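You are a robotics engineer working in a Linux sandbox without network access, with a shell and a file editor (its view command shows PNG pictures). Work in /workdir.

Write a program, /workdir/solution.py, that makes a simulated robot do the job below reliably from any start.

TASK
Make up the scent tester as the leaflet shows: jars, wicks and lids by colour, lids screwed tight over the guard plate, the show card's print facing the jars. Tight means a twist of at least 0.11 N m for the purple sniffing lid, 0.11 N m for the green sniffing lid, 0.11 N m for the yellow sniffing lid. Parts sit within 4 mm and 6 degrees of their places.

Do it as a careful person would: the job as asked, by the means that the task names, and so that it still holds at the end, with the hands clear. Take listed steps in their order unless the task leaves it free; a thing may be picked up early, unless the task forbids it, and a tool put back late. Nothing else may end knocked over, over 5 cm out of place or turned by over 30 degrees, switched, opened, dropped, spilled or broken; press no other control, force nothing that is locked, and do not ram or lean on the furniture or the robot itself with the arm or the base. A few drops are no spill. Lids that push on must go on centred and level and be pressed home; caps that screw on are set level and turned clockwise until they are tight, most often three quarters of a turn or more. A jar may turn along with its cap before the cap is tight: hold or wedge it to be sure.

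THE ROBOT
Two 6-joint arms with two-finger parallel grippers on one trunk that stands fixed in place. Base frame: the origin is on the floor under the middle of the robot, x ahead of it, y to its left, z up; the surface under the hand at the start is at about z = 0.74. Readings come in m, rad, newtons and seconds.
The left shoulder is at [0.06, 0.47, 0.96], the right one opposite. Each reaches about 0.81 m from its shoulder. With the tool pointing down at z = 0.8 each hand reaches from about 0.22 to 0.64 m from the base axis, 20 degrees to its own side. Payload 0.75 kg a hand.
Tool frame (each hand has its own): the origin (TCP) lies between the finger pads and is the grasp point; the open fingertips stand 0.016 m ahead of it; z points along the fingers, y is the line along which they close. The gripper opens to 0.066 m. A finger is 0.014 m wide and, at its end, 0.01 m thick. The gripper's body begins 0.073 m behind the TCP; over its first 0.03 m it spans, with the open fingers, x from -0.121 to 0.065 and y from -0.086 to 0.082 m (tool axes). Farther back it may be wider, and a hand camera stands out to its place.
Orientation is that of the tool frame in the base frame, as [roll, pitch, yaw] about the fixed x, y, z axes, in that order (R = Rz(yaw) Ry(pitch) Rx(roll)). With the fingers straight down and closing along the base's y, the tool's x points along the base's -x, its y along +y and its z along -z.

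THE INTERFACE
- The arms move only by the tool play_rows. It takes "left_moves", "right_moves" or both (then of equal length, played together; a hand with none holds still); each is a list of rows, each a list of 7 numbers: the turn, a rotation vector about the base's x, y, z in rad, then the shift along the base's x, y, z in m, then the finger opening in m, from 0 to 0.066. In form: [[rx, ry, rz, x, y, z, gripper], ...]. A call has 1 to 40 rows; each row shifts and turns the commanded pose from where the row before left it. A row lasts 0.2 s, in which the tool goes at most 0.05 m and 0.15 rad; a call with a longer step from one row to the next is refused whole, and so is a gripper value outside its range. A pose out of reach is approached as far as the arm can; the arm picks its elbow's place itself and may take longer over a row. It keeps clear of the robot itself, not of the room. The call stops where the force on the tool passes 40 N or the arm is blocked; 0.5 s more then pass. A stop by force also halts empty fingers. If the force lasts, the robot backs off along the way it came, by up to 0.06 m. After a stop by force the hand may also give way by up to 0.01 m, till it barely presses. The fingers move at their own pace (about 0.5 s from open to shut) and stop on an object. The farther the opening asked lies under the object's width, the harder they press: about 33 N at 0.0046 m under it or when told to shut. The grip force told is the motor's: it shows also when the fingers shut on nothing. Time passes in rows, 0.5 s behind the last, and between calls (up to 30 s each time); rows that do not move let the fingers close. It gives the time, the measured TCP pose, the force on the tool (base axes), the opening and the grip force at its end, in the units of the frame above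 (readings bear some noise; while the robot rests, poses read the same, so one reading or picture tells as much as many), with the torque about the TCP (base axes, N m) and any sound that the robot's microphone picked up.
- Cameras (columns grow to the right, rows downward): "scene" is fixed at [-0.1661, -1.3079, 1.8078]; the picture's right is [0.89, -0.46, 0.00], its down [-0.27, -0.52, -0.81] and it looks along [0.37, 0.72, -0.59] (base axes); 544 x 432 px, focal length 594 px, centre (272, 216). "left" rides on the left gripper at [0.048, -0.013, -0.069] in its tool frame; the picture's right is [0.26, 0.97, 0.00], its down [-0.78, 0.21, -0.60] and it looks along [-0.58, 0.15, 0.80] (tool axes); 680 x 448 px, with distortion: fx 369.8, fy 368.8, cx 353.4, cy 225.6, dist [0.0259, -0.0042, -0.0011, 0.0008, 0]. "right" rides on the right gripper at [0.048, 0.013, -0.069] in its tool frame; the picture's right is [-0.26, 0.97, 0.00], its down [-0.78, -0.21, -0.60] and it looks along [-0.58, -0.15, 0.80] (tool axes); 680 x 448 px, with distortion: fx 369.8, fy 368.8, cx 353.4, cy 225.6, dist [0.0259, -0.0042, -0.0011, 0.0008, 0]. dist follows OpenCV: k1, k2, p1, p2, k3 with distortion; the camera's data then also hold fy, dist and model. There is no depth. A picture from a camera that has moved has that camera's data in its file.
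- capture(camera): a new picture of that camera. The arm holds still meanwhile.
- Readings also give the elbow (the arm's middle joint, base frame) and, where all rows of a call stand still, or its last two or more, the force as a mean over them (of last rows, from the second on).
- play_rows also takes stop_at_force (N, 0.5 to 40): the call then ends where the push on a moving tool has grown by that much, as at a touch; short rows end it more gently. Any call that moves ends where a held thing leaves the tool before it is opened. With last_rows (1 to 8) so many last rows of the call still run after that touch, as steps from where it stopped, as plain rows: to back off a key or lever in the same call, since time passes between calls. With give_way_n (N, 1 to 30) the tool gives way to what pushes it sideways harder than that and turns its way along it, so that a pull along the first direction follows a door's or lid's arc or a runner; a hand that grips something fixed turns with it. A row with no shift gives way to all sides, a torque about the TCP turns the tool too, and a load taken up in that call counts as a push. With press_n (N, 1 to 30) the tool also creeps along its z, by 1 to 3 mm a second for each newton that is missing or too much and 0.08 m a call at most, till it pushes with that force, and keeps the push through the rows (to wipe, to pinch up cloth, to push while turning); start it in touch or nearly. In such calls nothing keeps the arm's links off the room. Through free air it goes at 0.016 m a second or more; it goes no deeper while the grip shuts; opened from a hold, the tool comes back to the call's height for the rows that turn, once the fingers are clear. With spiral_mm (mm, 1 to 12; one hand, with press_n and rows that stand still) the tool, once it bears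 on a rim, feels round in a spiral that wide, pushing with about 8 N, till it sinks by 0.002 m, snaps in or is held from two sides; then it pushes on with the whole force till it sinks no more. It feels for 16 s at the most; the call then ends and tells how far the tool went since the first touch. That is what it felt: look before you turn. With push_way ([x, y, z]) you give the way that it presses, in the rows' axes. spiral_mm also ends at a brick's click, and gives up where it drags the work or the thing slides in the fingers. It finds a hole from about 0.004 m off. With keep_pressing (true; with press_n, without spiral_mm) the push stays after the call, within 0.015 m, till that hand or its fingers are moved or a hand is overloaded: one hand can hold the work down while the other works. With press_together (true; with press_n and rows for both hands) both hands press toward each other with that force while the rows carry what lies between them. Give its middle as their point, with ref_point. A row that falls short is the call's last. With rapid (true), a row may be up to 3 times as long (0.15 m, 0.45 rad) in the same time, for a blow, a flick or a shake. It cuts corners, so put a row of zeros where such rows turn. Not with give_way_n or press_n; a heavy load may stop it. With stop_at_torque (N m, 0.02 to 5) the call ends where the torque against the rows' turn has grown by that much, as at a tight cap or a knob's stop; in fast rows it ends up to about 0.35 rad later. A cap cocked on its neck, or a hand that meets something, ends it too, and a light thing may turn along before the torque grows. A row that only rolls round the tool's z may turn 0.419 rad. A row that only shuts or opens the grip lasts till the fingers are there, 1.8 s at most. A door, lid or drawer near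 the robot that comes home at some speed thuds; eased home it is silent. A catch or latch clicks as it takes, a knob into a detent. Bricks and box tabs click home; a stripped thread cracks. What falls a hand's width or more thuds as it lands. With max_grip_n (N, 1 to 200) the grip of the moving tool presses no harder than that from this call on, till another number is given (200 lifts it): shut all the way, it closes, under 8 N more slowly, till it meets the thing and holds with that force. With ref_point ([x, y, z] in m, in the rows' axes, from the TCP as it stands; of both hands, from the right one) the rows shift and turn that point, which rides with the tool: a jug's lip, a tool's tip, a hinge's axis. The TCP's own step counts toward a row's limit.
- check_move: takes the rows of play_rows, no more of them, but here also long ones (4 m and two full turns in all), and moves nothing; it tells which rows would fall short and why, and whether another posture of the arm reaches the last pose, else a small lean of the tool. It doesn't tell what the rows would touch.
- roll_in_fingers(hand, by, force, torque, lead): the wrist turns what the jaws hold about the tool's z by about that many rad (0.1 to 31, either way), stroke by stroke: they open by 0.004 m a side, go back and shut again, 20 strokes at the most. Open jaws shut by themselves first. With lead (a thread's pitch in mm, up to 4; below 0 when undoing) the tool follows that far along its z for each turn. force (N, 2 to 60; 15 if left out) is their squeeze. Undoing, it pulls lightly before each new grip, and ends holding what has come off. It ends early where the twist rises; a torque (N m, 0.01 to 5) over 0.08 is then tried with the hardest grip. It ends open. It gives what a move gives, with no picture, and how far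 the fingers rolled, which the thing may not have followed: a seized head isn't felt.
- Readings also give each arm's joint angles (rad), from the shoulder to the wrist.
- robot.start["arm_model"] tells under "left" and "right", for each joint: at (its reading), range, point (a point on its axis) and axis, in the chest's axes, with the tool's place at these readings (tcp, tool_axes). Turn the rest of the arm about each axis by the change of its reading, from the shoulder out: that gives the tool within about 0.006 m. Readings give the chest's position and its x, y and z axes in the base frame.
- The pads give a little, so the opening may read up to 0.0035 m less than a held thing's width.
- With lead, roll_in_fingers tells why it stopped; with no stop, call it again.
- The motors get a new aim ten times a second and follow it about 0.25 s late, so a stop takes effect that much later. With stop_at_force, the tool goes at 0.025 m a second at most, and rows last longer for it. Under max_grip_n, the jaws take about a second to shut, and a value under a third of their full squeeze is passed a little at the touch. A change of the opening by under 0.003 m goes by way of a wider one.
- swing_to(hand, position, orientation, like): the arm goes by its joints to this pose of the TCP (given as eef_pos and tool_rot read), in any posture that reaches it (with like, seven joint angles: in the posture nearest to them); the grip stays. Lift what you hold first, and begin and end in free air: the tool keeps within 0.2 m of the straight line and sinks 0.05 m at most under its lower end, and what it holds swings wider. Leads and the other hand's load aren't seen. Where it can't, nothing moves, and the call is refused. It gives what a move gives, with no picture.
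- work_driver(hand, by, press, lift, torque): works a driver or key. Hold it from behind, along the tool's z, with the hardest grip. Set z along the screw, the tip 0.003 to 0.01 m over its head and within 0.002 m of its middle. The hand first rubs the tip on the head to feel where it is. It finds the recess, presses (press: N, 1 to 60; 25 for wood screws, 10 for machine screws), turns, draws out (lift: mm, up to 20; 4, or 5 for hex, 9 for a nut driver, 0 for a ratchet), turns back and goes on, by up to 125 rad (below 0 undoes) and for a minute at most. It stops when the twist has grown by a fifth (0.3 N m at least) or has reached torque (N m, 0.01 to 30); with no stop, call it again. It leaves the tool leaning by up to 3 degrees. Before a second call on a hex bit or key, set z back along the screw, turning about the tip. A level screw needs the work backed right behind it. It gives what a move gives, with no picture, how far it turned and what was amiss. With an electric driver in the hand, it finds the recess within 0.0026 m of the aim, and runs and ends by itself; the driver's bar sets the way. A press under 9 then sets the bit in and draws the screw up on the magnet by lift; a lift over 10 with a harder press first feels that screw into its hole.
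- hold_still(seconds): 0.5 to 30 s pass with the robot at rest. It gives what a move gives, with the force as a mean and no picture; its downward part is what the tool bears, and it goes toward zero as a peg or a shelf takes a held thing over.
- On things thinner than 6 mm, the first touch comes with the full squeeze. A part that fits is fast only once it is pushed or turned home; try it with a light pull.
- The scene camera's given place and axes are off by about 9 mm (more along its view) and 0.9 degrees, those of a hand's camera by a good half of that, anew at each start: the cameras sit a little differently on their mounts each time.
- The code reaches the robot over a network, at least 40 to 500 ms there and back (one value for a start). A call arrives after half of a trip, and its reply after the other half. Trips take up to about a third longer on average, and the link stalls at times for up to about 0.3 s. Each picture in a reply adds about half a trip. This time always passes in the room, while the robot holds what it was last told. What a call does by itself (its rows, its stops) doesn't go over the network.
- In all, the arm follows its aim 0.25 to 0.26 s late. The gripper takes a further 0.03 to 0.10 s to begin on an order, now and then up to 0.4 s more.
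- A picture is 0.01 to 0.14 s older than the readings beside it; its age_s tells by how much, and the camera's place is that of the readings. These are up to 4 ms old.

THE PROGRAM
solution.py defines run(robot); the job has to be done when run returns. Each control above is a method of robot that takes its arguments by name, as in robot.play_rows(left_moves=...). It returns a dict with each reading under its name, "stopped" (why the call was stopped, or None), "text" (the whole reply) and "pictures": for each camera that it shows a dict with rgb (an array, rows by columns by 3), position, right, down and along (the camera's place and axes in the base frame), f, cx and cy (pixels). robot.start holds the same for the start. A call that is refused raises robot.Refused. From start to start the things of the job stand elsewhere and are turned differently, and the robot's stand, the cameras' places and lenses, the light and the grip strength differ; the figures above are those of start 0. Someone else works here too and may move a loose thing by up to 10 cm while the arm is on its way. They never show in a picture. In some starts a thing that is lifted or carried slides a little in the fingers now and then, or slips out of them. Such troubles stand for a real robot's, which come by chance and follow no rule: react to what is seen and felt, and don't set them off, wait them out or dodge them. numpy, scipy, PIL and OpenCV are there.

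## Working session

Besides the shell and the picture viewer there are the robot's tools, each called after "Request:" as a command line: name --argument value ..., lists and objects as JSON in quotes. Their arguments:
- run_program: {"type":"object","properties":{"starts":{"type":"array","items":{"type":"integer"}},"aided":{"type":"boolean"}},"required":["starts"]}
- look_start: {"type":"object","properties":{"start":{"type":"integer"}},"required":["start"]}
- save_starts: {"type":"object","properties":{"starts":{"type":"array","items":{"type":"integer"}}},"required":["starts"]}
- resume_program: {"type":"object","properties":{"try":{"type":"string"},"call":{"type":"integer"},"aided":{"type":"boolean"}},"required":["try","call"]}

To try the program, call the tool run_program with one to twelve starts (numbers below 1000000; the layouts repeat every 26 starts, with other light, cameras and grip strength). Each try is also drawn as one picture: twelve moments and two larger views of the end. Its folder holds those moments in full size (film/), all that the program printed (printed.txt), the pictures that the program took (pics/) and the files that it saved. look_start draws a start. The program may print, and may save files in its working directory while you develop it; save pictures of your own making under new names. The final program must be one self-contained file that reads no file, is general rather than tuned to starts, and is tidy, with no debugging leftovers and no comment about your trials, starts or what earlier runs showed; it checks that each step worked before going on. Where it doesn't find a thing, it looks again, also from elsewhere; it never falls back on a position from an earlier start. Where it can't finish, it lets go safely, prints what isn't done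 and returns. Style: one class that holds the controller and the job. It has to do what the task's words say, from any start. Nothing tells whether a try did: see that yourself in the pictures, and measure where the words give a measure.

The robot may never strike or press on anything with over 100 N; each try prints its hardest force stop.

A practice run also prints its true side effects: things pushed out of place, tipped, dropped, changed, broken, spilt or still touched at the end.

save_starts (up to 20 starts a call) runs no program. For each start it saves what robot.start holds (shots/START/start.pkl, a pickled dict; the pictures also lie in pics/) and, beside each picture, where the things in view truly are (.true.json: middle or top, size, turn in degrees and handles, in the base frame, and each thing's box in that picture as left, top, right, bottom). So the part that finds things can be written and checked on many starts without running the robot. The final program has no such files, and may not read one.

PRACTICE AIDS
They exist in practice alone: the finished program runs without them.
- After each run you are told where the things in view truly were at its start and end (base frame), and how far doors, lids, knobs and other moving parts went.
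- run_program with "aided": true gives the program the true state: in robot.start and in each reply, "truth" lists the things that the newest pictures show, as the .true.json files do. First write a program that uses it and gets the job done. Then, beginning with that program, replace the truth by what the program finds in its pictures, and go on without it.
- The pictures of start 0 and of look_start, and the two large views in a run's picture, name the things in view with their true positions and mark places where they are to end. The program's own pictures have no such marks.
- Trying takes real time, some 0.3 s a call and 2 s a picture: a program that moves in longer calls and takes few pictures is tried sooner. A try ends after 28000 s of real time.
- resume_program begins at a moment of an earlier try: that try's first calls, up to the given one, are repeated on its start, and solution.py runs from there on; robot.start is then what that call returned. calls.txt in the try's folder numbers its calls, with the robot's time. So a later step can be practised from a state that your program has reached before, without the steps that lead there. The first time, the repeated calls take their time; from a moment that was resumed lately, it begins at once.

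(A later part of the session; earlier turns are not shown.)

```bash
cd /workdir/dev; cat src/c_pictures.py src/d_arms.py
```

```text
# ---------------------------------------------------------------- pictures

# Hue range, saturation range and the width in pixels of print or glare that is closed over.
PALETTE = {"purple": (235, 300, 0.22, 1, 7), "green": (80, 145, 0.2, 1, 7), "yellow": (38, 65, 0.42, 1, 7),
           "teal": (148, 205, 0.14, 1, 13), "table": (15, 42, 0.17, 0.42, 1),
           "grey": (0, 360, 0, 0.15, 1), "pale": (0, 360, 0, 0.17, 7)}

# The weights of red, green and blue that tell a colour from grey, even under glare.
TINTS = {"purple": (0.3, -1, 0.7), "green": (-0.6, 1, -0.4), "yellow": (0.3, 0.7, -1), "teal": (-1, 0.5, 0.5)}

# How far a fit may turn and shift a thing, about and along its x, y and z.
UNCALIBRATED = np.array([0.06, 0.06, 0.1, 0.01, 0.01, 0.015])
ON_TABLE = np.array([0.002, 0.002, 0.3, 0.01, 0.01, 0.0003])
IN_HOLDER = np.array([0.03, 0.002, 0.1, 0.005, 0.005, 0.0005])
ANYHOW = np.array([0.3, 0.3, 0.3, 0.01, 0.01, 0.01])
NEAR = np.array([0.005, 0.005, 0.1, 0.004, 0.004, 0.001])
OTHER_EYE = np.array([0.01, 0.01, 0.02, 0.003, 0.003, 0.003])
SEATED = np.array([0.01, 0.01, 0.02, 0.001, 0.001, 0.001])
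RELEASED = np.array([0.08, 0.08, 0.08, 0.002, 0.002, 0.004])
ON_THREAD = np.array([0.03, 0.03, 0.01, 0.0005, 0.0005, 0.003])
IN_FINGERS = np.array([0.02, 0.1, 0.02, 0.003, 0.001, 0.003])
ACROSS_FINGERS = np.array([0.02, 0.001, 0.02, 0.0001, 0.001, 0.0001])


def project(view, points):
    """Pixels of points given in the camera's frame."""
    depth = np.maximum(points[..., 2], 0.005)
    u, v = np.clip(points[..., 0] / depth, -4, 4), np.clip(points[..., 1] / depth, -4, 4)
    k1, k2, p1, p2 = view.distortion[:4]
    r2 = np.minimum(u * u + v * v, 2.0)
    radial = 1 + k1 * r2 + k2 * r2 * r2
    return np.stack([u * radial + 2 * p1 * u * v + p2 * (r2 + 2 * u * u),
                     v * radial + p1 * (r2 + 2 * v * v) + 2 * p2 * u * v], -1) * view.focal + view.centre


def pixels_of(view, pose, points):
    return project(view, apply(inv(view.camera) @ pose, points))


def sample(image, pixels, order=cv2.INTER_LINEAR):
    """The image at pixels of any array shape, 0 outside it."""
    flat = pixels.reshape(-1, 2).astype(np.float32)
    padded = np.vstack([flat, np.zeros((-len(flat) % 512 + 512, 2), np.float32)]).reshape(-1, 512, 2)
    values = cv2.remap(image, padded, None, order)
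    return values.reshape(-1, *image.shape[2:])[:len(flat)].reshape(*pixels.shape[:-1], *image.shape[2:])


def silhouette(view, solids, margin=0):
    """Mask of convex solids, each given as a pose and its corners."""
    mask = np.zeros(view.rgb.shape[:2], np.uint8)
    for pose, corners in solids:
        points = apply(inv(view.camera) @ pose, corners)
        if points[:, 2].max() > 0.01:
            cv2.fillConvexPoly(mask, cv2.convexHull(project(view, points).round().astype(np.int32)), 1)
    return cv2.dilate(mask, np.ones((2 * margin + 1,) * 2)) > 0


def colour_maps(rgb):
    hue, saturation, value = cv2.split(cv2.cvtColor(cv2.GaussianBlur(rgb, (0, 0), 0.8), cv2.COLOR_RGB2HSV))
    maps = {}
    for name, (hue_low, hue_high, low, high, gap) in PALETTE.items():
        mask = (hue >= hue_low) & (hue <= hue_high) & (saturation >= low) & (saturation <= high)
        mask &= value > {"pale": 75, "grey": 45}.get(name, 12)
        mask = cv2.morphologyEx(mask.astype(np.uint8), cv2.MORPH_OPEN, np.ones((3, 3)))
        maps[name] = cv2.morphologyEx(mask * np.uint8(255), cv2.MORPH_CLOSE, np.ones((gap, gap)))
    return maps


def best_of(fits):
    return max(fits, key=lambda fit: fit.met * fit.share, default=None)


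def trace_edges(view, points, tangents, inwards, colours, reach):
    """Looks across each predicted edge sample (camera frame) for the edge itself.

    Gives the found pixel, the inward normal in the picture and whether an edge was found."""
    pixels = project(view, points)
    along = project(view, points + 1e-4 * tangents) - pixels
    along /= norm(along, axis=1, keepdims=True) + 1e-12
    normals = along[:, ::-1] * (1, -1)
    normals *= np.sign(((project(view, points + 1e-4 * inwards) - pixels) * normals).sum(1, keepdims=True))
    steps = np.arange(-reach - 3, reach + 3.1, 0.5)
    line = pixels[:, None] + steps[:, None] * normals[:, None]
    profile = sum(sample(view.rgb, line + k * along[:, None], cv2.INTER_CUBIC) for k in (-1.2, 0, 1.2)) / 3
    slope = 2 * gaussian_filter1d(profile, 1.6, axis=1, order=1)
    strength = norm(slope, axis=2)
    fitting = np.where((colours == "bright")[:, None], slope.sum(2) > 0, 1.0)
    for colour in set(colours) & set(view.maps):
        rows = colours == colour
        shown = sample(view.maps[colour], line[rows]) / 255
        fitting[rows] = np.roll(shown, -5, 1) - np.roll(shown, 5, 1)
        if colour in TINTS and reach <= 4:
            tint = profile[rows] @ TINTS[colour] / (profile[rows].mean(2) + 10)
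            fitting[rows] += np.roll(tint, -4, 1) - np.roll(tint, 4, 1) > 0.06
    peaks = (strength >= np.roll(strength, 1, 1)) & (strength > np.roll(strength, -1, 1)) & (strength > 2.5)
    merit = peaks * (abs(steps) <= reach) * (fitting > 0.4) * np.sqrt(strength) * np.exp(-(steps / reach) ** 2)
    best, rows = merit.argmax(1).clip(1, len(steps) - 2), np.arange(len(points))
    before, top, after = (strength[rows, best + k] for k in (-1, 0, 1))
    offset = steps[best] + 0.25 * (before - after) / np.minimum(before - 2 * top + after, -1e-6)
    found = pixels + offset[:, None] * normals
    return found, normals, (merit[rows, best] > 0) & (sample(view.open, found) > 0.9)


class ScentTester:
    """The controller of the two arms and the job that they do. A hitch in any step raises RuntimeError."""

    def __init__(self, robot):
        self.robot = robot
        self.reply = robot.start
        self.things = make_things()
        self.parts = [thing for thing in self.things.values() if thing.grasps]
        self.base = self.things["base"]
        self.calibrated, self.unsurveyed, self.shaken, self.attempts = False, True, False, 0
        self.table_top = np.empty((0, 2))
        self.arms = {}
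        for hand in HANDS:
            tool = read_tool(robot.start, hand)
            joints = inverse(hand, inv(shoulder(hand)) @ tool)
            mount = inv(tool) @ read_camera(robot.start["pictures"][hand])
            self.arms[hand] = Record(joints=joints, aim=joints, bias=np.zeros(6), width=OPEN, opening=OPEN,
                                     given_mount=mount, mount=mount, root=shoulder(hand), offsets=np.zeros(6),
                                     white=np.full(3, 170.0), held=None, grip=None, gripped=0.0)

    # ------------------------------------------------------------ moving

    def anchor(self, hand):
        """Commands an arm to stay where it is, so that its aim is known from then on; tells whether the robot took that."""
        joints = self.arms[hand].joints
        aim = joints - lags(joints)[0]
        pose = shoulder(hand) @ forward(hand, aim)
        try:
            self.note(self.robot.swing_to(hand=hand, position=pose[:3, 3].tolist(), like=list(self.reply[hand + "_joint angles"]),
                                          orientation=Rotation.from_matrix(pose[:3, :3]).as_euler("xyz").tolist()))
        except self.robot.Refused:
            return False
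        self.arms[hand].aim, self.arms[hand].bias = aim, np.zeros(6)
        return True

    def tool(self, hand, joints=None):
        """Where the tool truly is at these joint readings."""
        arm = self.arms[hand]
        return arm.root @ forward(hand, (arm.joints if joints is None else joints) + arm.offsets)

    def joints_for(self, hand, pose):
        arm = self.arms[hand]
        return inverse(hand, inv(arm.root) @ pose) - arm.offsets

    def note(self, reply):
        self.reply = reply
        for hand, arm in self.arms.items():
            arm.joints = inverse(hand, inv(shoulder(hand)) @ read_tool(reply, hand))
            arm.opening = reply[hand + "_opening"]
            if arm.held:
                arm.held.pose = self.tool(hand) @ arm.grip

    def play(self, hand, aims, rest=2, **options):
        """Commands a row of joint aims."""
        arm = self.arms[hand]
        poses = forward(hand, np.array([arm.aim, *aims]))
        rows = []
        for step in difference(poses[1:], poses[:-1]) if len(aims) else []:
            count = int(max(norm(step[:3]) / 0.145, norm(step[3:]) / 0.048)) + 1
            rows += [[*(step / count).tolist(), arm.width]] * count
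        rows += [[0.0] * 6 + [arm.width]] * rest
        for first in range(0, len(rows), 40):
            self.note(self.robot.play_rows(**{hand + "_moves": rows[first:first + 40]}, **options))
            if self.reply["stopped"]:
                reason, arm.aim = self.reply["stopped"], arm.joints - lags(arm.joints)[0]
                self.anchor(hand)
                raise RuntimeError(f"the {hand} arm was stopped: {reason}")
        if len(aims):
            arm.aim = aims[-1]
        if self.has_lost_hold(hand):
            raise RuntimeError(f"the {arm.held.name} has slipped from the fingers")

    def has_lost_hold(self, hand):
        arm = self.arms[hand]
        return arm.held is not None and arm.opening < arm.gripped - min(0.008, arm.gripped / 2)

    def follow(self, hand, waypoints, pace=0.04, free=True):
        """Moves through joint waypoints, aiming past each by the joints' friction.

        In free air, a share of the error that is left is taken as a bias of the commanded pose."""
        arm = self.arms[hand]
        aims, last = [], arm.joints
        sag, play = lags(last)
        lead = np.clip((arm.aim + sag - last) / play, -1, 1) * (0.5, 0.7, 0.5, 0.5, 0.5, 0.5)
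        for joints in limited(hand, np.array(waypoints), -0.06):
            change = joints - last
            lead = np.where(abs(change) > 1e-4, np.tanh(change / JOINT_EASE), lead)
            step = difference(*forward(hand, np.array([joints, last])))
            count = int(max(norm(step[3:]), 0.3 * norm(step[:3]), 0.2 * abs(change).max()) / pace) + 1
            for target in np.linspace(last, joints, count + 1)[1:]:
                sag, play = lags(target)
                aims.append(target + lead * play - sag)
            last = joints
        self.play(hand, aims)
        error = difference(*forward(hand, np.array([arm.joints, last])))
        if norm(error[3:]) > 0.03:
            if not self.anchor(hand):
                self.relax(hand)
            raise RuntimeError(f"the {hand} arm doesn't follow its way")
        if free:
            bias = np.clip(arm.bias + 0.3 * error, -BIAS_LIMIT, BIAS_LIMIT)
            arm.aim, arm.bias = inverse(hand, stepped(forward(hand, arm.aim), bias - arm.bias)), bias

    def slopes(self, hand, joints, point):
        """How a point of the tool turns and shifts, in base axes, with each joint."""
        poses = self.tool(hand, joints + np.vstack([np.zeros(6), 1e-5 * np.eye(6)])) @ shift(*point)
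        return difference(poses[1:], poses[0]).T / 1e-5

    def correction(self, hand, goal, point):
        """Joints that bring a point of the tool to its place at goal, sparing joints that need hardly move."""
        joints = self.arms[hand].joints
        scale = JOINT_STRIDE * max(1.0, abs(self.joints_for(hand, goal) - joints).max() / 0.01)
        free, change = np.ones(6, bool), np.zeros(6)
        for sweep in range(5):
            error = difference(goal @ shift(*point), self.tool(hand, joints + change) @ shift(*point)) / LEEWAY
            slope = self.slopes(hand, joints + change, point) / LEEWAY[:, None] * free
            change = change + np.linalg.solve(slope.T @ slope + np.diag(scale ** -2.0), slope.T @ error - change / scale ** 2)
            if sweep in (2, 3):
                free &= abs(change) > JOINT_STILL
                change = change * free
        return joints + change

    def error(self, hand, goal, point=(0, 0, 0)):
        return difference(goal @ shift(*point), self.tool(hand) @ shift(*point))

    def settle(self, hand, goal, point, tolerance, height=2.5 * MM, tries=4):
        """Brings a point of the tool to its place at goal, by as many corrections as it takes."""
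        for attempt in range(tries + 2):
            error = self.error(hand, goal, point)
            placed = norm(error[3:5]) < tolerance and abs(error[5]) < height
            aligned = norm(error[:2]) < 25 * tolerance and abs(error[2]) < 10 * tolerance
            if placed and aligned or attempt >= tries and norm(error[3:]) < 4 * MM or norm(error[3:]) > 0.05:
                break
            self.follow(hand, [self.correction(hand, goal, point)], pace=0.015)
        if norm(self.error(hand, goal, point)[3:]) > 0.008:
            raise RuntimeError(f"the {hand} hand doesn't get to where it should")

    def slide(self, hand, goal, pace=0.012, free=True):
        """Moves the tool to goal on a straight line."""
        start = self.tool(hand)
        count = int(norm(goal[:3, 3] - start[:3, 3]) / 0.015) + 1
        steps = difference(goal, start) * np.linspace(0, 1, count + 1)[1:, None]
        self.follow(hand, self.joints_for(hand, stepped(start, steps)), pace, free)

    def relax(self, hand):
        """Takes back whatever push the arm's aim puts on the things that it touches."""
        arm = self.arms[hand]
        self.play(hand, [arm.joints - lags(arm.joints)[0]], rest=1)

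    def fingers(self, hand, width, force=FULL_GRIP):
        self.arms[hand].width = width
        self.play(hand, [], rest=2 if force == FULL_GRIP else 5, max_grip_n=force)

    def shortfall(self, hand, way, points):
        """By how much a way through joint waypoints comes closer to things than it should, and than its ends do."""
        samples = np.vstack([np.linspace(a, b, int(abs(b - a).max() / 0.04) + 2) for a, b in zip(way, way[1:])])
        gaps = self.gaps(self.tool(hand, samples), points, self.arms[hand].held, self.hand_cloud(OTHER[hand]))
        return norm((np.minimum(gaps[[0, -1]].min(0) - MM, 0.025) - gaps.min(0)).clip(0))

    def travel(self, hand, goal):
        """Moves through free air to a tool pose: over whatever is in the way, and around it where that won't do."""
        arm, points, options = self.arms[hand], self.moving_points(hand), []
        ends = np.array([arm.joints, limited(hand, self.joints_for(hand, goal), -0.01)])
        for height in (0, 0.85, 0.88, 0.92, 0.96, 1.0, 1.05)[3 * self.unsurveyed:]:
            rise = height - self.tool(hand, ends)[:, 2, 3]
            raised = limited(hand, self.joints_for(hand, shift(z=rise) @ self.tool(hand, ends)), 0.03)
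            way = np.array([ends[0], *np.where(rise[:, None] > 0.005, raised, ends), ends[1]])
            options.append((self.shortfall(hand, way, points), way))
            if options[-1][0] == 0:
                break
        shortfall, way = min(options, key=lambda option: option[0])
        for bend in np.random.default_rng(0).normal(size=(300, 2, 6)) * np.resize((0.05, 0.12, 0.25), (300, 1, 1)):
            if shortfall < 0.005:
                break
            bent = np.array([way[0], *np.clip(way[1:3] + bend, JOINT_LOW, JOINT_HIGH), way[3]])
            trial = self.shortfall(hand, bent, points)
            if trial < shortfall - 0.5 * MM:
                shortfall, way = trial, bent
        corners = [joints for joints, end in zip(way[1:3], ends) if (joints != end).any()]
        self.follow(hand, np.repeat([*corners, ends[1]], 2, 0), pace=0.03 if arm.held else 0.04)

    def park(self, hand):
        if norm(self.error(hand, parking(hand))[3:]) > 0.05:
            self.travel(hand, parking(hand))

    def is_parked(self, hand):
        return not self.arms[hand].held and norm(self.error(hand, parking(hand))[3:]) < 0.05
```

```bash
cd /workdir/dev; cat src/e_seeing.py src/f_calib.py
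```

```text
    # ------------------------------------------------------------ seeing

    def look(self, hand):
        """A picture by a hand's camera, with its colours sorted and the robot masked out."""
        picture = self.robot.capture(camera=hand)["pictures"][hand]
        view = Record(hand=hand, raw=picture["rgb"], joints=self.arms[hand].joints, distortion=picture["dist"],
                      focal=np.array([picture["f"], picture["fy"]]), centre=np.array([picture["cx"], picture["cy"]]) - 0.5)
        self.develop(view)
        return view

    def develop(self, view):
        arm = self.arms[view.hand]
        tool = self.tool(view.hand, view.joints)
        view.camera = tool @ arm.mount
        view.rgb = view.raw * (170 / arm.white).astype(np.float32)
        view.maps = colour_maps(view.rgb)
        solids = [(tool, corners) for corners in finger_corners(arm.opening)]
        other = OTHER[view.hand]
        solids += [(self.tool(other), corners) for corners in finger_corners(self.arms[other].opening) + body_corners()]
        hidden = silhouette(view, solids, 6)
        if not self.calibrated:
            dark = cv2.morphologyEx((view.raw.max(2) < 42).astype(np.uint8), cv2.MORPH_OPEN, np.ones((9, 9)))
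            hidden |= cv2.dilate(dark, np.ones((11, 11))) > 0
        view.open = np.pad(~hidden[4:-4, 4:-4], 4).astype(np.float32)

    def others(self, ignored):
        return [thing for thing in self.things.values() if thing.pose is not None and thing is not ignored]

    def bystanders(self, thing):
        return [other for other in self.others(thing) if other.colour]

    def holder_of(self, thing):
        return next((hand for hand, arm in self.arms.items() if arm.held is thing), None)

    def loose_parts(self):
        return [part for part in self.parts if part.pose is not None and part.seat is None and not self.holder_of(part)]

    def visible_edges(self, thing, pose, view):
        """Indices of the edge samples that the view should show, and which of them lie before their own colour."""
        edges = thing.shape.edges
        eye = (inv(pose) @ view.camera)[:3, 3]
        sight = eye - edges.point
        index = np.flatnonzero(((sight * edges.front).sum(1) > 0) & ((sight * edges.back).sum(1) < 0))
        index = index[sample(view.open, pixels_of(view, pose, edges.point[index])) > 0.9]
        sight = sight[index] / norm(sight[index], axis=1, keepdims=True)
        across = np.cross(sight, edges.tangent[index])
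        across *= np.sign((across * edges.inward[index]).sum(1, keepdims=True)) / (norm(across, axis=1, keepdims=True) + 1e-9)
        beside = edges.point[index] - 1.5 * MM * across
        hidden, faint = np.zeros((2, len(index)), bool)
        for other in [thing] + self.bystanders(thing):
            local = np.eye(4) if other is thing else inv(other.pose) @ pose
            start, points = apply(local, [eye])[0], apply(local, beside)
            alike, solid = np.isin(edges.colour[index], (other.colour, "blank")), np.ones(len(index), bool)
            margin = 2.5 * MM if thing is self.base and other.kind in ("plate", "card") else -0.3 * MM
            if other.kind == "jar" and thing.kind == "wick":
                inner = apply(local, edges.point[index])
                mouth = inner + (start - inner) * (JAR_TOP * MM - inner[:, 2:]) / (start[2] - inner[:, 2:])
                solid = norm(mouth[:, :2], axis=1) > (JAR_BORE - 0.5) * MM
            for number, piece in enumerate(other.shape.pieces):
                middle = piece.corners.mean(0) - start
                near = norm(np.cross(sight @ local[:3, :3].T, middle), axis=1) < norm(piece.half) + 0.004
                near &= (edges.piece[index] != number) if other is thing else True
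                for flags, rows, limit in ((hidden, near & solid, 1 - 2.5 * MM / norm(eye)),
                                           (hidden if other is thing else faint, near & alike, 9.0)):
                    if rows.any():
                        flags[rows] |= pierces(start, points[rows], piece, limit, margin)
        return index[~hidden], faint[~hidden]

    def fit(self, thing, views, start, spread, pivot=None, reaches=(14, 8, 4, 2.5, 2)):
        """Lays a thing's edges on those in the views. spread: how far it may turn and shift about pivot.

        Gives the pose, the number of edge samples that were met and expected, and the share of the two."""
        pivot = footing(start) if pivot is None else pivot
        edges, inner, step = thing.shape.edges, inv(pivot) @ start, np.zeros(6)
        for reach in reaches:
            pose, traces, expected = pivot @ motion(step) @ inner, [], 0
            for view in views:
                index, faint = self.visible_edges(thing, pose, view)
                if reach > 4 and (~faint).sum() >= 12:
                    index, faint = index[~faint], faint[~faint]
                expected += len(index) - 0.4 * faint.sum()
                if len(index):
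                    local = inv(view.camera) @ pose
                    found, normals, good = trace_edges(
                        view, apply(local, edges.point[index]), edges.tangent[index] @ local[:3, :3].T,
                        edges.inward[index] @ local[:3, :3].T, np.where(faint, "plain", edges.colour[index]), reach)
                    traces.append((view, apply(inner, edges.point[index[good]]), found[good], normals[good], index[good]))
            if not traces:
                return Record(pose=start, share=0.0, met=0, expected=0)
            for scale in (reach / 2, reach / 4, reach / 6, reach / 6):
                misses, slopes = [], []
                for view, points, found, normals, _ in traces:
                    local, moved = inv(view.camera) @ pivot, apply(motion(step), points)
                    seen = apply(local, moved)
                    misses.append(((found - project(view, seen)) * normals).sum(1))
                    pull = normals * view.focal / seen[:, 2:]
                    pull = np.c_[pull, -(pull * seen[:, :2]).sum(1) / seen[:, 2]] @ local[:3, :3]
                    slopes.append(np.c_[np.cross(moved - step[3:], pull), pull])
                miss, slope = np.concatenate(misses), np.vstack(slopes)
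                weighted = slope.T / (1 + (miss / scale) ** 2) / max(1.0, scale) ** 2
                information = weighted @ slope + np.diag(spread ** -2.0)
                step = step + np.linalg.solve(information, weighted @ miss - step / spread ** 2)
        met = int((abs(miss) < 1.0).sum())
        return Record(pose=pivot @ motion(step) @ inner, share=met / max(expected, met), met=met, expected=expected,
                      doubt=np.sqrt(np.diag(inv(information))), miss=miss, traces=traces)

    def evidence(self, thing, view, colour):
        """+1 where the view shows the colour, -1 where it doesn't, 0 where other things or the robot explain it."""
        shown = view.maps[colour] > 0
        unknown = np.zeros_like(shown)
        for other in self.bystanders(thing):
            covered = silhouette(view, [(other.pose, piece.corners) for piece in other.shape.pieces], 2)
            alike = other.colour == colour or {other.colour, colour} == {"pale", "grey"} or other.kind == "leaflet"
            unknown |= covered if alike else covered & ~shown
            if other.kind == "base" and colour in COLOURS:
                unknown |= silhouette(view, [(other.pose, ring(28, 10, BASE_TOP, middle=(POCKET_X[colour], -53)))], 2)
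        return cv2.blur(np.where(unknown, 0, np.where(shown, 1, -1)).astype(np.float32) * view.open, (3, 3))

    def candidates(self, thing, views, rest, low, high, count=3):
        """Likely poses of a thing that stands as rest says, with x, y and yaw between low and high."""
        form = thing.shape
        maps = [{colour: self.evidence(thing, view, colour) for colour, _, _ in form.fill} for view in views]

        def score(places, fill):
            poses, total = shift(places[:, 0], places[:, 1], TABLE) @ turn("z", places[:, 2]) @ rest, 0.0
            for view, shown in zip(views, maps):
                merit = sum(weight * sample(shown[colour], pixels_of(view, poses, points)).mean(1) for colour, weight, points in fill)
                if form.face is not None:
                    merit *= ((view.camera[:3, 3] - poses[:, :3, 3]) * (poses[:, :3, :3] @ form.face)).sum(1) > 0
                total += merit
            return total
        span = high[2] - low[2]
        yaws = low[2] + np.linspace(0, span, int(span * max(norm(piece.half) for piece in form.pieces) / 0.014) + 1, endpoint=False)
        x, y = grid(np.arange(low[0], high[0], form.cell), np.arange(low[1], high[1], form.cell))
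        colour, _, points = form.fill[0]
        heart = apply(rest, points).mean(0) * (0, 0, 1) + np.stack(grid((-0.6, 0.6), (-0.6, 0.6), [0]), -1) * (
            0.04 if thing.kind == "plate" else form.cell)
        glimpsed = sum(sample(shown[colour], pixels_of(view, shift(x, y, TABLE), heart)).max(1) > 0.5
                       for view, shown in zip(views, maps)) > 0
        if not np.any(glimpsed):
            return []
        places = np.array([np.c_[x[glimpsed], y[glimpsed], np.full(glimpsed.sum(), yaw)] for yaw in yaws])
        sparse = [(colour, weight, points[::1 + len(points) // 9]) for colour, weight, points in form.fill]
        scores = np.concatenate([score(row, sparse) for row in places])
        places, results = places.reshape(-1, 3), []
        for _ in range(count + 2):
            place = places[scores.argmax()]
            turned = abs((places[:, 2] - place[2] + span / 2) % span - span / 2)
            scores[(norm(places[:, :2] - place[:2], axis=1) < 0.02) & (turned < 0.5)] = -np.inf
            for size in (0.6, 0.5, 0.3, 0.15):
                trials = place + np.stack(grid(*[(0, -size, size)] * 3), -1) * (form.cell, form.cell, span / len(yaws))
                merits = score(trials, form.fill)
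                place = trials[merits.argmax()]
            if all(norm((place - other) * (1, 1, 0.05)) > 0.005 for _, other in results):
                results.append((merits.max(), place))
        return [shift(*place[:2], TABLE) @ turn("z", place[2]) @ rest
                for merit, place in sorted(results, key=lambda result: -result[0])[:count] if merit > 0.2]

    def put(self, thing, pose):
        """Notes where a thing is, and with it, whatever goes along."""
        thing.pose, hand = pose, self.holder_of(thing)
        if hand:
            self.arms[hand].grip = inv(self.tool(hand)) @ pose
        elif thing is self.base:
            for part in self.parts:
                if part.seat is not None:
                    part.pose = None if pose is None else pose @ part.seat
        elif thing.seat is not None:
            thing.seat = None if pose is None else inv(self.base.pose) @ pose
        elif thing.kind == "card" and pose is not None:
            self.things["holder"].pose = footing(pose, TABLE)

    def locate(self, thing, views, low=(0.27, -0.55), high=(0.8, 0.45)):
        """Seeks a thing on the table in these views; gives the share of its edges that was met."""
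        fits, holder, best = [], self.things["holder"].pose, None
        spread = IN_HOLDER if thing.kind == "card" else ON_TABLE
        for number, rest in enumerate(thing.rests):
            yaws = (0, 2 * np.pi / (1 if number else thing.shape.symmetry))
            for pose in self.candidates(thing, views, rest, (*low, yaws[0]), (*high, yaws[1])):
                self.put(thing, pose)
                fits.append(self.fit(thing, views, pose, spread))
            if fits and best_of(fits).share < 0.7:
                fits.append(self.fit(thing, views, best_of(fits).pose, spread, reaches=(28, 20, 14, 8, 4, 2.5, 2)))
            best = best_of(fits)
            if best and best.share > 0.7 and best.met > 20:
                break
        found = best is not None and best.share > (0.35 if len(views) > 1 else 0.7) and best.met > 20
        self.things["holder"].pose = holder
        self.put(thing, best.pose if found else None)
        self.unsurveyed |= not found
        return best.share if found else 0.0

    def locate_fallen(self, part, views, least):
        """Seeks a part that has gone missing at any height and slant: it may have come down on the base or on other parts."""
        home = self.goal(part) if part.kind == "lid" else self.base.pose @ part.home
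        fits, middle = [self.fit(part, views, home, RELEASED)], self.base.pose[:2, 3]
        for height, (number, rest) in product((0.005, 0.025, 0.05, 0.07), enumerate(part.rests)):
            yaw = 2 * np.pi / (1 if number else part.shape.symmetry)
            reach = 0.35 if height < 0.01 else 0.14
            for pose in self.candidates(part, views, shift(z=height) @ rest, (*middle - reach, 0), (*middle + reach, yaw), 2):
                fits.append(self.fit(part, views, pose, ANYHOW))
        best = self.fit(part, views, best_of(fits).pose, ANYHOW)
        if best.share > max(least, 0.55) and best.met > 40:
            part.pose, part.seat = best.pose, inv(self.base.pose) @ best.pose

    def locate_leaflet(self, views):
        """Finds the line of the leaflet's foot at the back of the table, and then its place along that line."""
        leaflet = self.things["leaflet"]
        poses = self.candidates(leaflet, views, np.eye(4), (0.6, -0.3, -1.8), (0.9, 0.2, -1.35), 5)
        best = line = best_of([self.fit(leaflet, views, pose, ON_TABLE) for pose in poses])
        for along in sorted(np.arange(-0.27, 0.28, 0.015), key=abs) if line else ():
            if best.share < 0.85:
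                best = best_of([best, self.fit(leaflet, views, line.pose @ shift(along), ON_TABLE, reaches=(14, 6, 2.5))])
        leaflet.pose = best.pose if best and best.share > 0.35 else None

    def survey_poses(self, hand, attempt):
        side, mount = SIDE[hand], self.arms[hand].mount
        aside = about((0.45, 0, 0), turn("z", (0, 0.35, -0.35)[attempt]))
        for (x, y), azimuth, tilt in (((0.44, 0.06), -0.6, 0.1), ((0.43, 0.27), -0.1, -0.1), ((0.6, 0.1), -0.8, 0.15),
                                      ((0.6, 0.26), 0.5, 0.15)):
            yield aside @ aimed(mount, pointing_down(azimuth * side, tilt), (x, y * side - 0.04, TABLE), 0.38)

    def survey(self):
        """Looks over the table, from one place after another, till everything that stands on it is found."""
        leaflet = self.things["leaflet"]
        sought = [self.base] + [part for kind in ("card", "jar", "lid", "wick", "plate") for part in self.parts if part.kind == kind]
        sought = [thing for thing in sought if thing.seat is None and not self.holder_of(thing)]
        for attempt in range(3):
            views = []
            for hand in HANDS:
                if not self.arms[hand].held:
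                    self.park(OTHER[hand])
                    for pose in self.survey_poses(hand, attempt):
                        self.travel(hand, pose)
                        views.append(self.look(hand))
            for thing in sought:
                if thing.pose is not None and thing.seat is None:
                    fit = self.fit(thing, views, thing.pose, IN_HOLDER if thing.kind == "card" else ON_TABLE)
                    self.put(thing, fit.pose if fit.share > 0.35 or fit.expected < 20 else None)
            for thing in sought:
                share = self.locate(thing, views) if thing.pose is None else 1.0
                if share < 0.7 and thing.missed_at is not None and thing.grasps and self.base.pose is not None:
                    self.locate_fallen(thing, views, share)
                if leaflet.pose is None and thing.kind == "card":
                    self.locate_leaflet(views)
            if all(thing.pose is not None for thing in sought + [leaflet]):
                break
        self.unsurveyed = False
        for hand in HANDS:
            side, zone = SIDE[hand], self.things[hand + " neighbour"]
            reaches = [(apply(part.pose, part.shape.corners)[:, 1] * side).max() + 0.05 for part in self.loose_parts()]
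            reach = max(reaches + [0.3 if zone.pose is None else zone.pose[1, 3] * side])
            zone.pose = shift(0.55, reach * side, TABLE) @ np.diag([1, side, 1, 1])
        self.map_table(views)

    def map_table(self, views):
        """Notes points of this work place that lie well inside the table's edges."""
        right, left = (self.things[hand + " neighbour"].pose[1, 3] for hand in HANDS[::-1])
        cells = np.stack(np.broadcast_arrays(np.arange(0.2, 0.8, 0.005)[:, None], np.arange(right, left, 0.005), TABLE), -1)
        bare = sum(sample(view.open * (view.maps["table"] > 0), pixels_of(view, np.eye(4), cells)) for view in views) > 0.9
        inner = cv2.erode(bare.astype(np.uint8), np.ones((9, 9)), borderValue=0) > 0
        self.table_top = np.vstack([self.table_top, cells[inner, :2]])

    def watch(self, view):
        """Makes sure that the loose parts close to the camera are still at their places."""
        for part in self.loose_parts():
            colour, _, points = part.shape.fill[0]
            pixels = pixels_of(view, part.pose, points)
            bare = sample(view.open * (view.maps[colour] == 0), pixels).mean()
            if part.kind != "card" and bare > 0.7 and norm(part.pose[:3, 3] - view.camera[:3, 3]) < 0.3:
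                if sample(self.evidence(part, view, colour), pixels).mean() < -0.7:
                    middle = part.pose[:2, 3]
                    self.locate(part, [view], middle - 0.13, middle + 0.13)
                    raise RuntimeError(f"the {part.name} isn't where it was")

    def sight(self, thing, view, spread=NEAR):
        """Measures a thing anew from close by, where it should be.

        A view that makes it out badly is passed over if it was missed and then found at this very place before."""
        is_base = thing is self.base
        if thing.shape.symmetry == ROUND and thing.pose[2, 2] > 0.9:
            spread = spread * (1, 1, 0.01, 1, 1, 1)
        fit = self.fit(thing, [view], footing(thing.pose, TABLE) if is_base else thing.pose, spread)
        if fit.share > (0.6 if is_base else 0.5) and fit.expected >= 8:
            self.put(thing, fit.pose)
            return
        confirmed = thing.missed_at is not None and norm(thing.missed_at - thing.pose[:2, 3]) < 6 * MM
        if fit.expected < (60 if is_base else 8) or confirmed and fit.share > 0.2:
            return
        if not self.holder_of(thing):
            thing.missed_at, thing.seat = thing.pose[:2, 3], None
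            self.locate(thing, [] if thing.kind == "card" else [view], thing.missed_at - 0.13, thing.missed_at + 0.13)
        raise RuntimeError(f"the {thing.name} isn't where it was")

    def second_view(self, hand):
        """A picture by a hand that looks on, placed by the base that it shows."""
        view = self.look(hand)
        fit = self.fit(self.base, [view], self.base.pose, OTHER_EYE)
        if fit.share > 0.5:
            view.camera = self.base.pose @ inv(fit.pose) @ view.camera
        return view

    def measure_held(self, hand, views):
        """Finds how the held thing lies in the fingers. The first view is the hand's own, which tells best across them."""
        thing, pivot, fits = self.arms[hand].held, self.tool(hand) @ shift(z=PINCH), []
        for swing, x, z in [(0, 0, 0)] + list(product((0, -0.15, 0.15, -0.3, 0.3), (0, -0.005, 0.005), (0.002, 0.008))):
            start = pivot @ shift(x, 0, z) @ turn("y", swing) @ inv(pivot) @ thing.pose
            fits.append(self.fit(thing, views, start, IN_FINGERS, pivot))
            if fits[-1].share > 0.8 - 0.005 * len(fits):
                break
        best = best_of(fits)
        if best.share < 0.45:
            raise RuntimeError(f"the {thing.name} can't be made out in the fingers")
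        if len(views) > 1:
            best = self.fit(thing, views[:1], best.pose, ACROSS_FINGERS, pivot)
        self.put(thing, best.pose)

    # ------------------------------------------------------------ calibrating

    def solve_calibration(self, sightings):
        """Fits each arm's camera mount, joint offsets and shoulder to what it saw of the base.

        Gives how far each sighting is from the fit, in units of its noise."""
        base = self.base
        spread = np.r_[CALIBRATION_SPREAD, CALIBRATION_SPREAD, 0.05, 0.05, 0.3]
        first, values = footing(base.pose, TABLE), np.zeros(len(spread))

        def unpack(values, hand):
            own = values[..., 18 * HANDS.index(hand):][..., :18]
            return (self.arms[hand].given_mount @ motion(own[..., :6]), own[..., 6:12], shoulder(hand) @ motion(own[..., 12:]),
                    first @ shift(values[..., 36], values[..., 37]) @ turn("z", values[..., 38]))
        for sweep in range(12):
            trials, misses = values + np.vstack([0 * spread, 1e-6 * np.eye(len(spread))]), []
            for hand, joints, seen in sightings:
                mount, offsets, root, place = unpack(trials, hand)
                misses.append(as_step(inv(place) @ root @ forward(hand, joints + offsets) @ mount @ seen) / SIGHTING_NOISE)
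            misses = np.stack(misses, 1)
            sizes = norm(misses[0], axis=1)
            misses = (misses / np.hypot(1, sizes / 4 * (sweep > 3))[:, None]).reshape(len(trials), -1)
            slope = (misses[1:] - misses[0]) / 1e-6
            values -= np.linalg.solve(slope @ slope.T + np.diag(spread ** -2.0), slope @ misses[0] + values / spread ** 2)
        for hand, arm in self.arms.items():
            arm.mount, arm.offsets, arm.root, base.pose = unpack(values, hand)
        return sizes

    def see_base(self, hand, whites):
        """Measures the base in a new picture, however badly the arm is calibrated. Gives a sighting, or None."""
        arm, base = self.arms[hand], self.base
        view = self.look(hand)
        if not whites:
            brightness = view.raw.min(2)
            arm.white = np.median(view.raw[brightness >= np.percentile(brightness, 97)], 0)
            self.develop(view)

        def refine(pose):
            for reaches in ((20, 14, 10, 6), (10, 6, 4, 2.5, 2)):
                fit = self.fit(base, [view], pose, UNCALIBRATED, reaches=reaches)
                pose = fit.pose
            return fit
        fits = [refine(base.pose)] if whites else []
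        if not fits or fits[0].share < 0.8:
            fits += map(refine, self.candidates(base, [view], np.eye(4), (0.3, -0.35, 0), (0.68, 0.3, 2 * np.pi)))
        best = best_of(fits)
        if best is None or best.share < 0.68 or best.met < 200:
            return None
        pixels = pixels_of(view, best.pose, probes("pale", 1, range(-80, 81, 20), (22, 32, 42), [BASE_TOP])[2])
        whites += list(sample(view.raw, pixels)[sample(view.open, pixels) > 0.9])
        arm.white = np.median(whites, 0) if whites else arm.white
        if base.pose is None:
            base.pose = best.pose
        return hand, view.joints, inv(view.camera) @ best.pose

    def viewpoints(self, hand, target, distances):
        """Tool poses, well within an arm's reach, from which its camera looks at a target."""
        azimuth, tilt, roll, distance = grid(np.linspace(-1.3, 1.3, 9), np.linspace(-0.5, 0.5, 6), np.linspace(-0.4, 0.4, 5), distances)
        orientations = turn("z", azimuth_from(hand, target) + azimuth) @ turn("x", roll) @ pointing_down(0, tilt)
        tools = aimed(self.arms[hand].mount, orientations, target, distance)
        joints = self.joints_for(hand, tools)
        return tools[(joint_margin(joints) > 0.08) & (abs(joints[:, 3]) < 1.1)]

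    def calibrate_arm(self, hand, attempt, sightings):
        """Adds an arm's sightings of the base, from well above everything; tells whether they all agree."""
        arm, overviews = self.arms[hand], list(self.survey_poses(hand, attempt))
        whites, visited, count, sizes = [], [arm.joints], 0, np.zeros(1)
        while count < 8 and len(visited) < 16 and sizes.max() < 25:
            if self.base.pose is not None:
                tools = self.viewpoints(hand, self.base.pose[:3, 3] + 0.02 * UP, (0.2, 0.25, 0.3))
                tools = tools[(tools[:, 2, 3] > 0.895) & (tools[:, 0, 3] < 0.5)]
                novelty = norm((self.joints_for(hand, tools)[:, None] - visited) * (2, 1.5, 1, 1, 1, 0.7), axis=2).min(1)
                self.travel(hand, tools[novelty.argmax() if count else novelty.argsort()[len(tools) // 4]])
            elif overviews:
                self.travel(hand, overviews.pop(0))
            else:
                break
            visited.append(arm.joints)
            sighting = self.see_base(hand, whites)
            if sighting:
                sightings.append(sighting)
                sizes, count = self.solve_calibration(sightings), count + 1
        return count >= 6 and (sizes > 8).sum() <= 2 and sizes.max() < 25

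    def calibrate(self):
        """Finds out where the tools and cameras of both arms truly are; each attempt looks from other places."""
        attempt, sightings, self.base.pose = self.attempts % 3, [], None
        self.attempts += 1
        for hand in HANDS:
            self.anchor(hand)
        for hand in HANDS[::-1 if attempt == 1 else 1]:
            self.park(OTHER[hand])
            if not self.calibrate_arm(hand, attempt, sightings):
                raise RuntimeError(f"the {hand} arm's sightings of the base don't agree")
        self.calibrated = True
```

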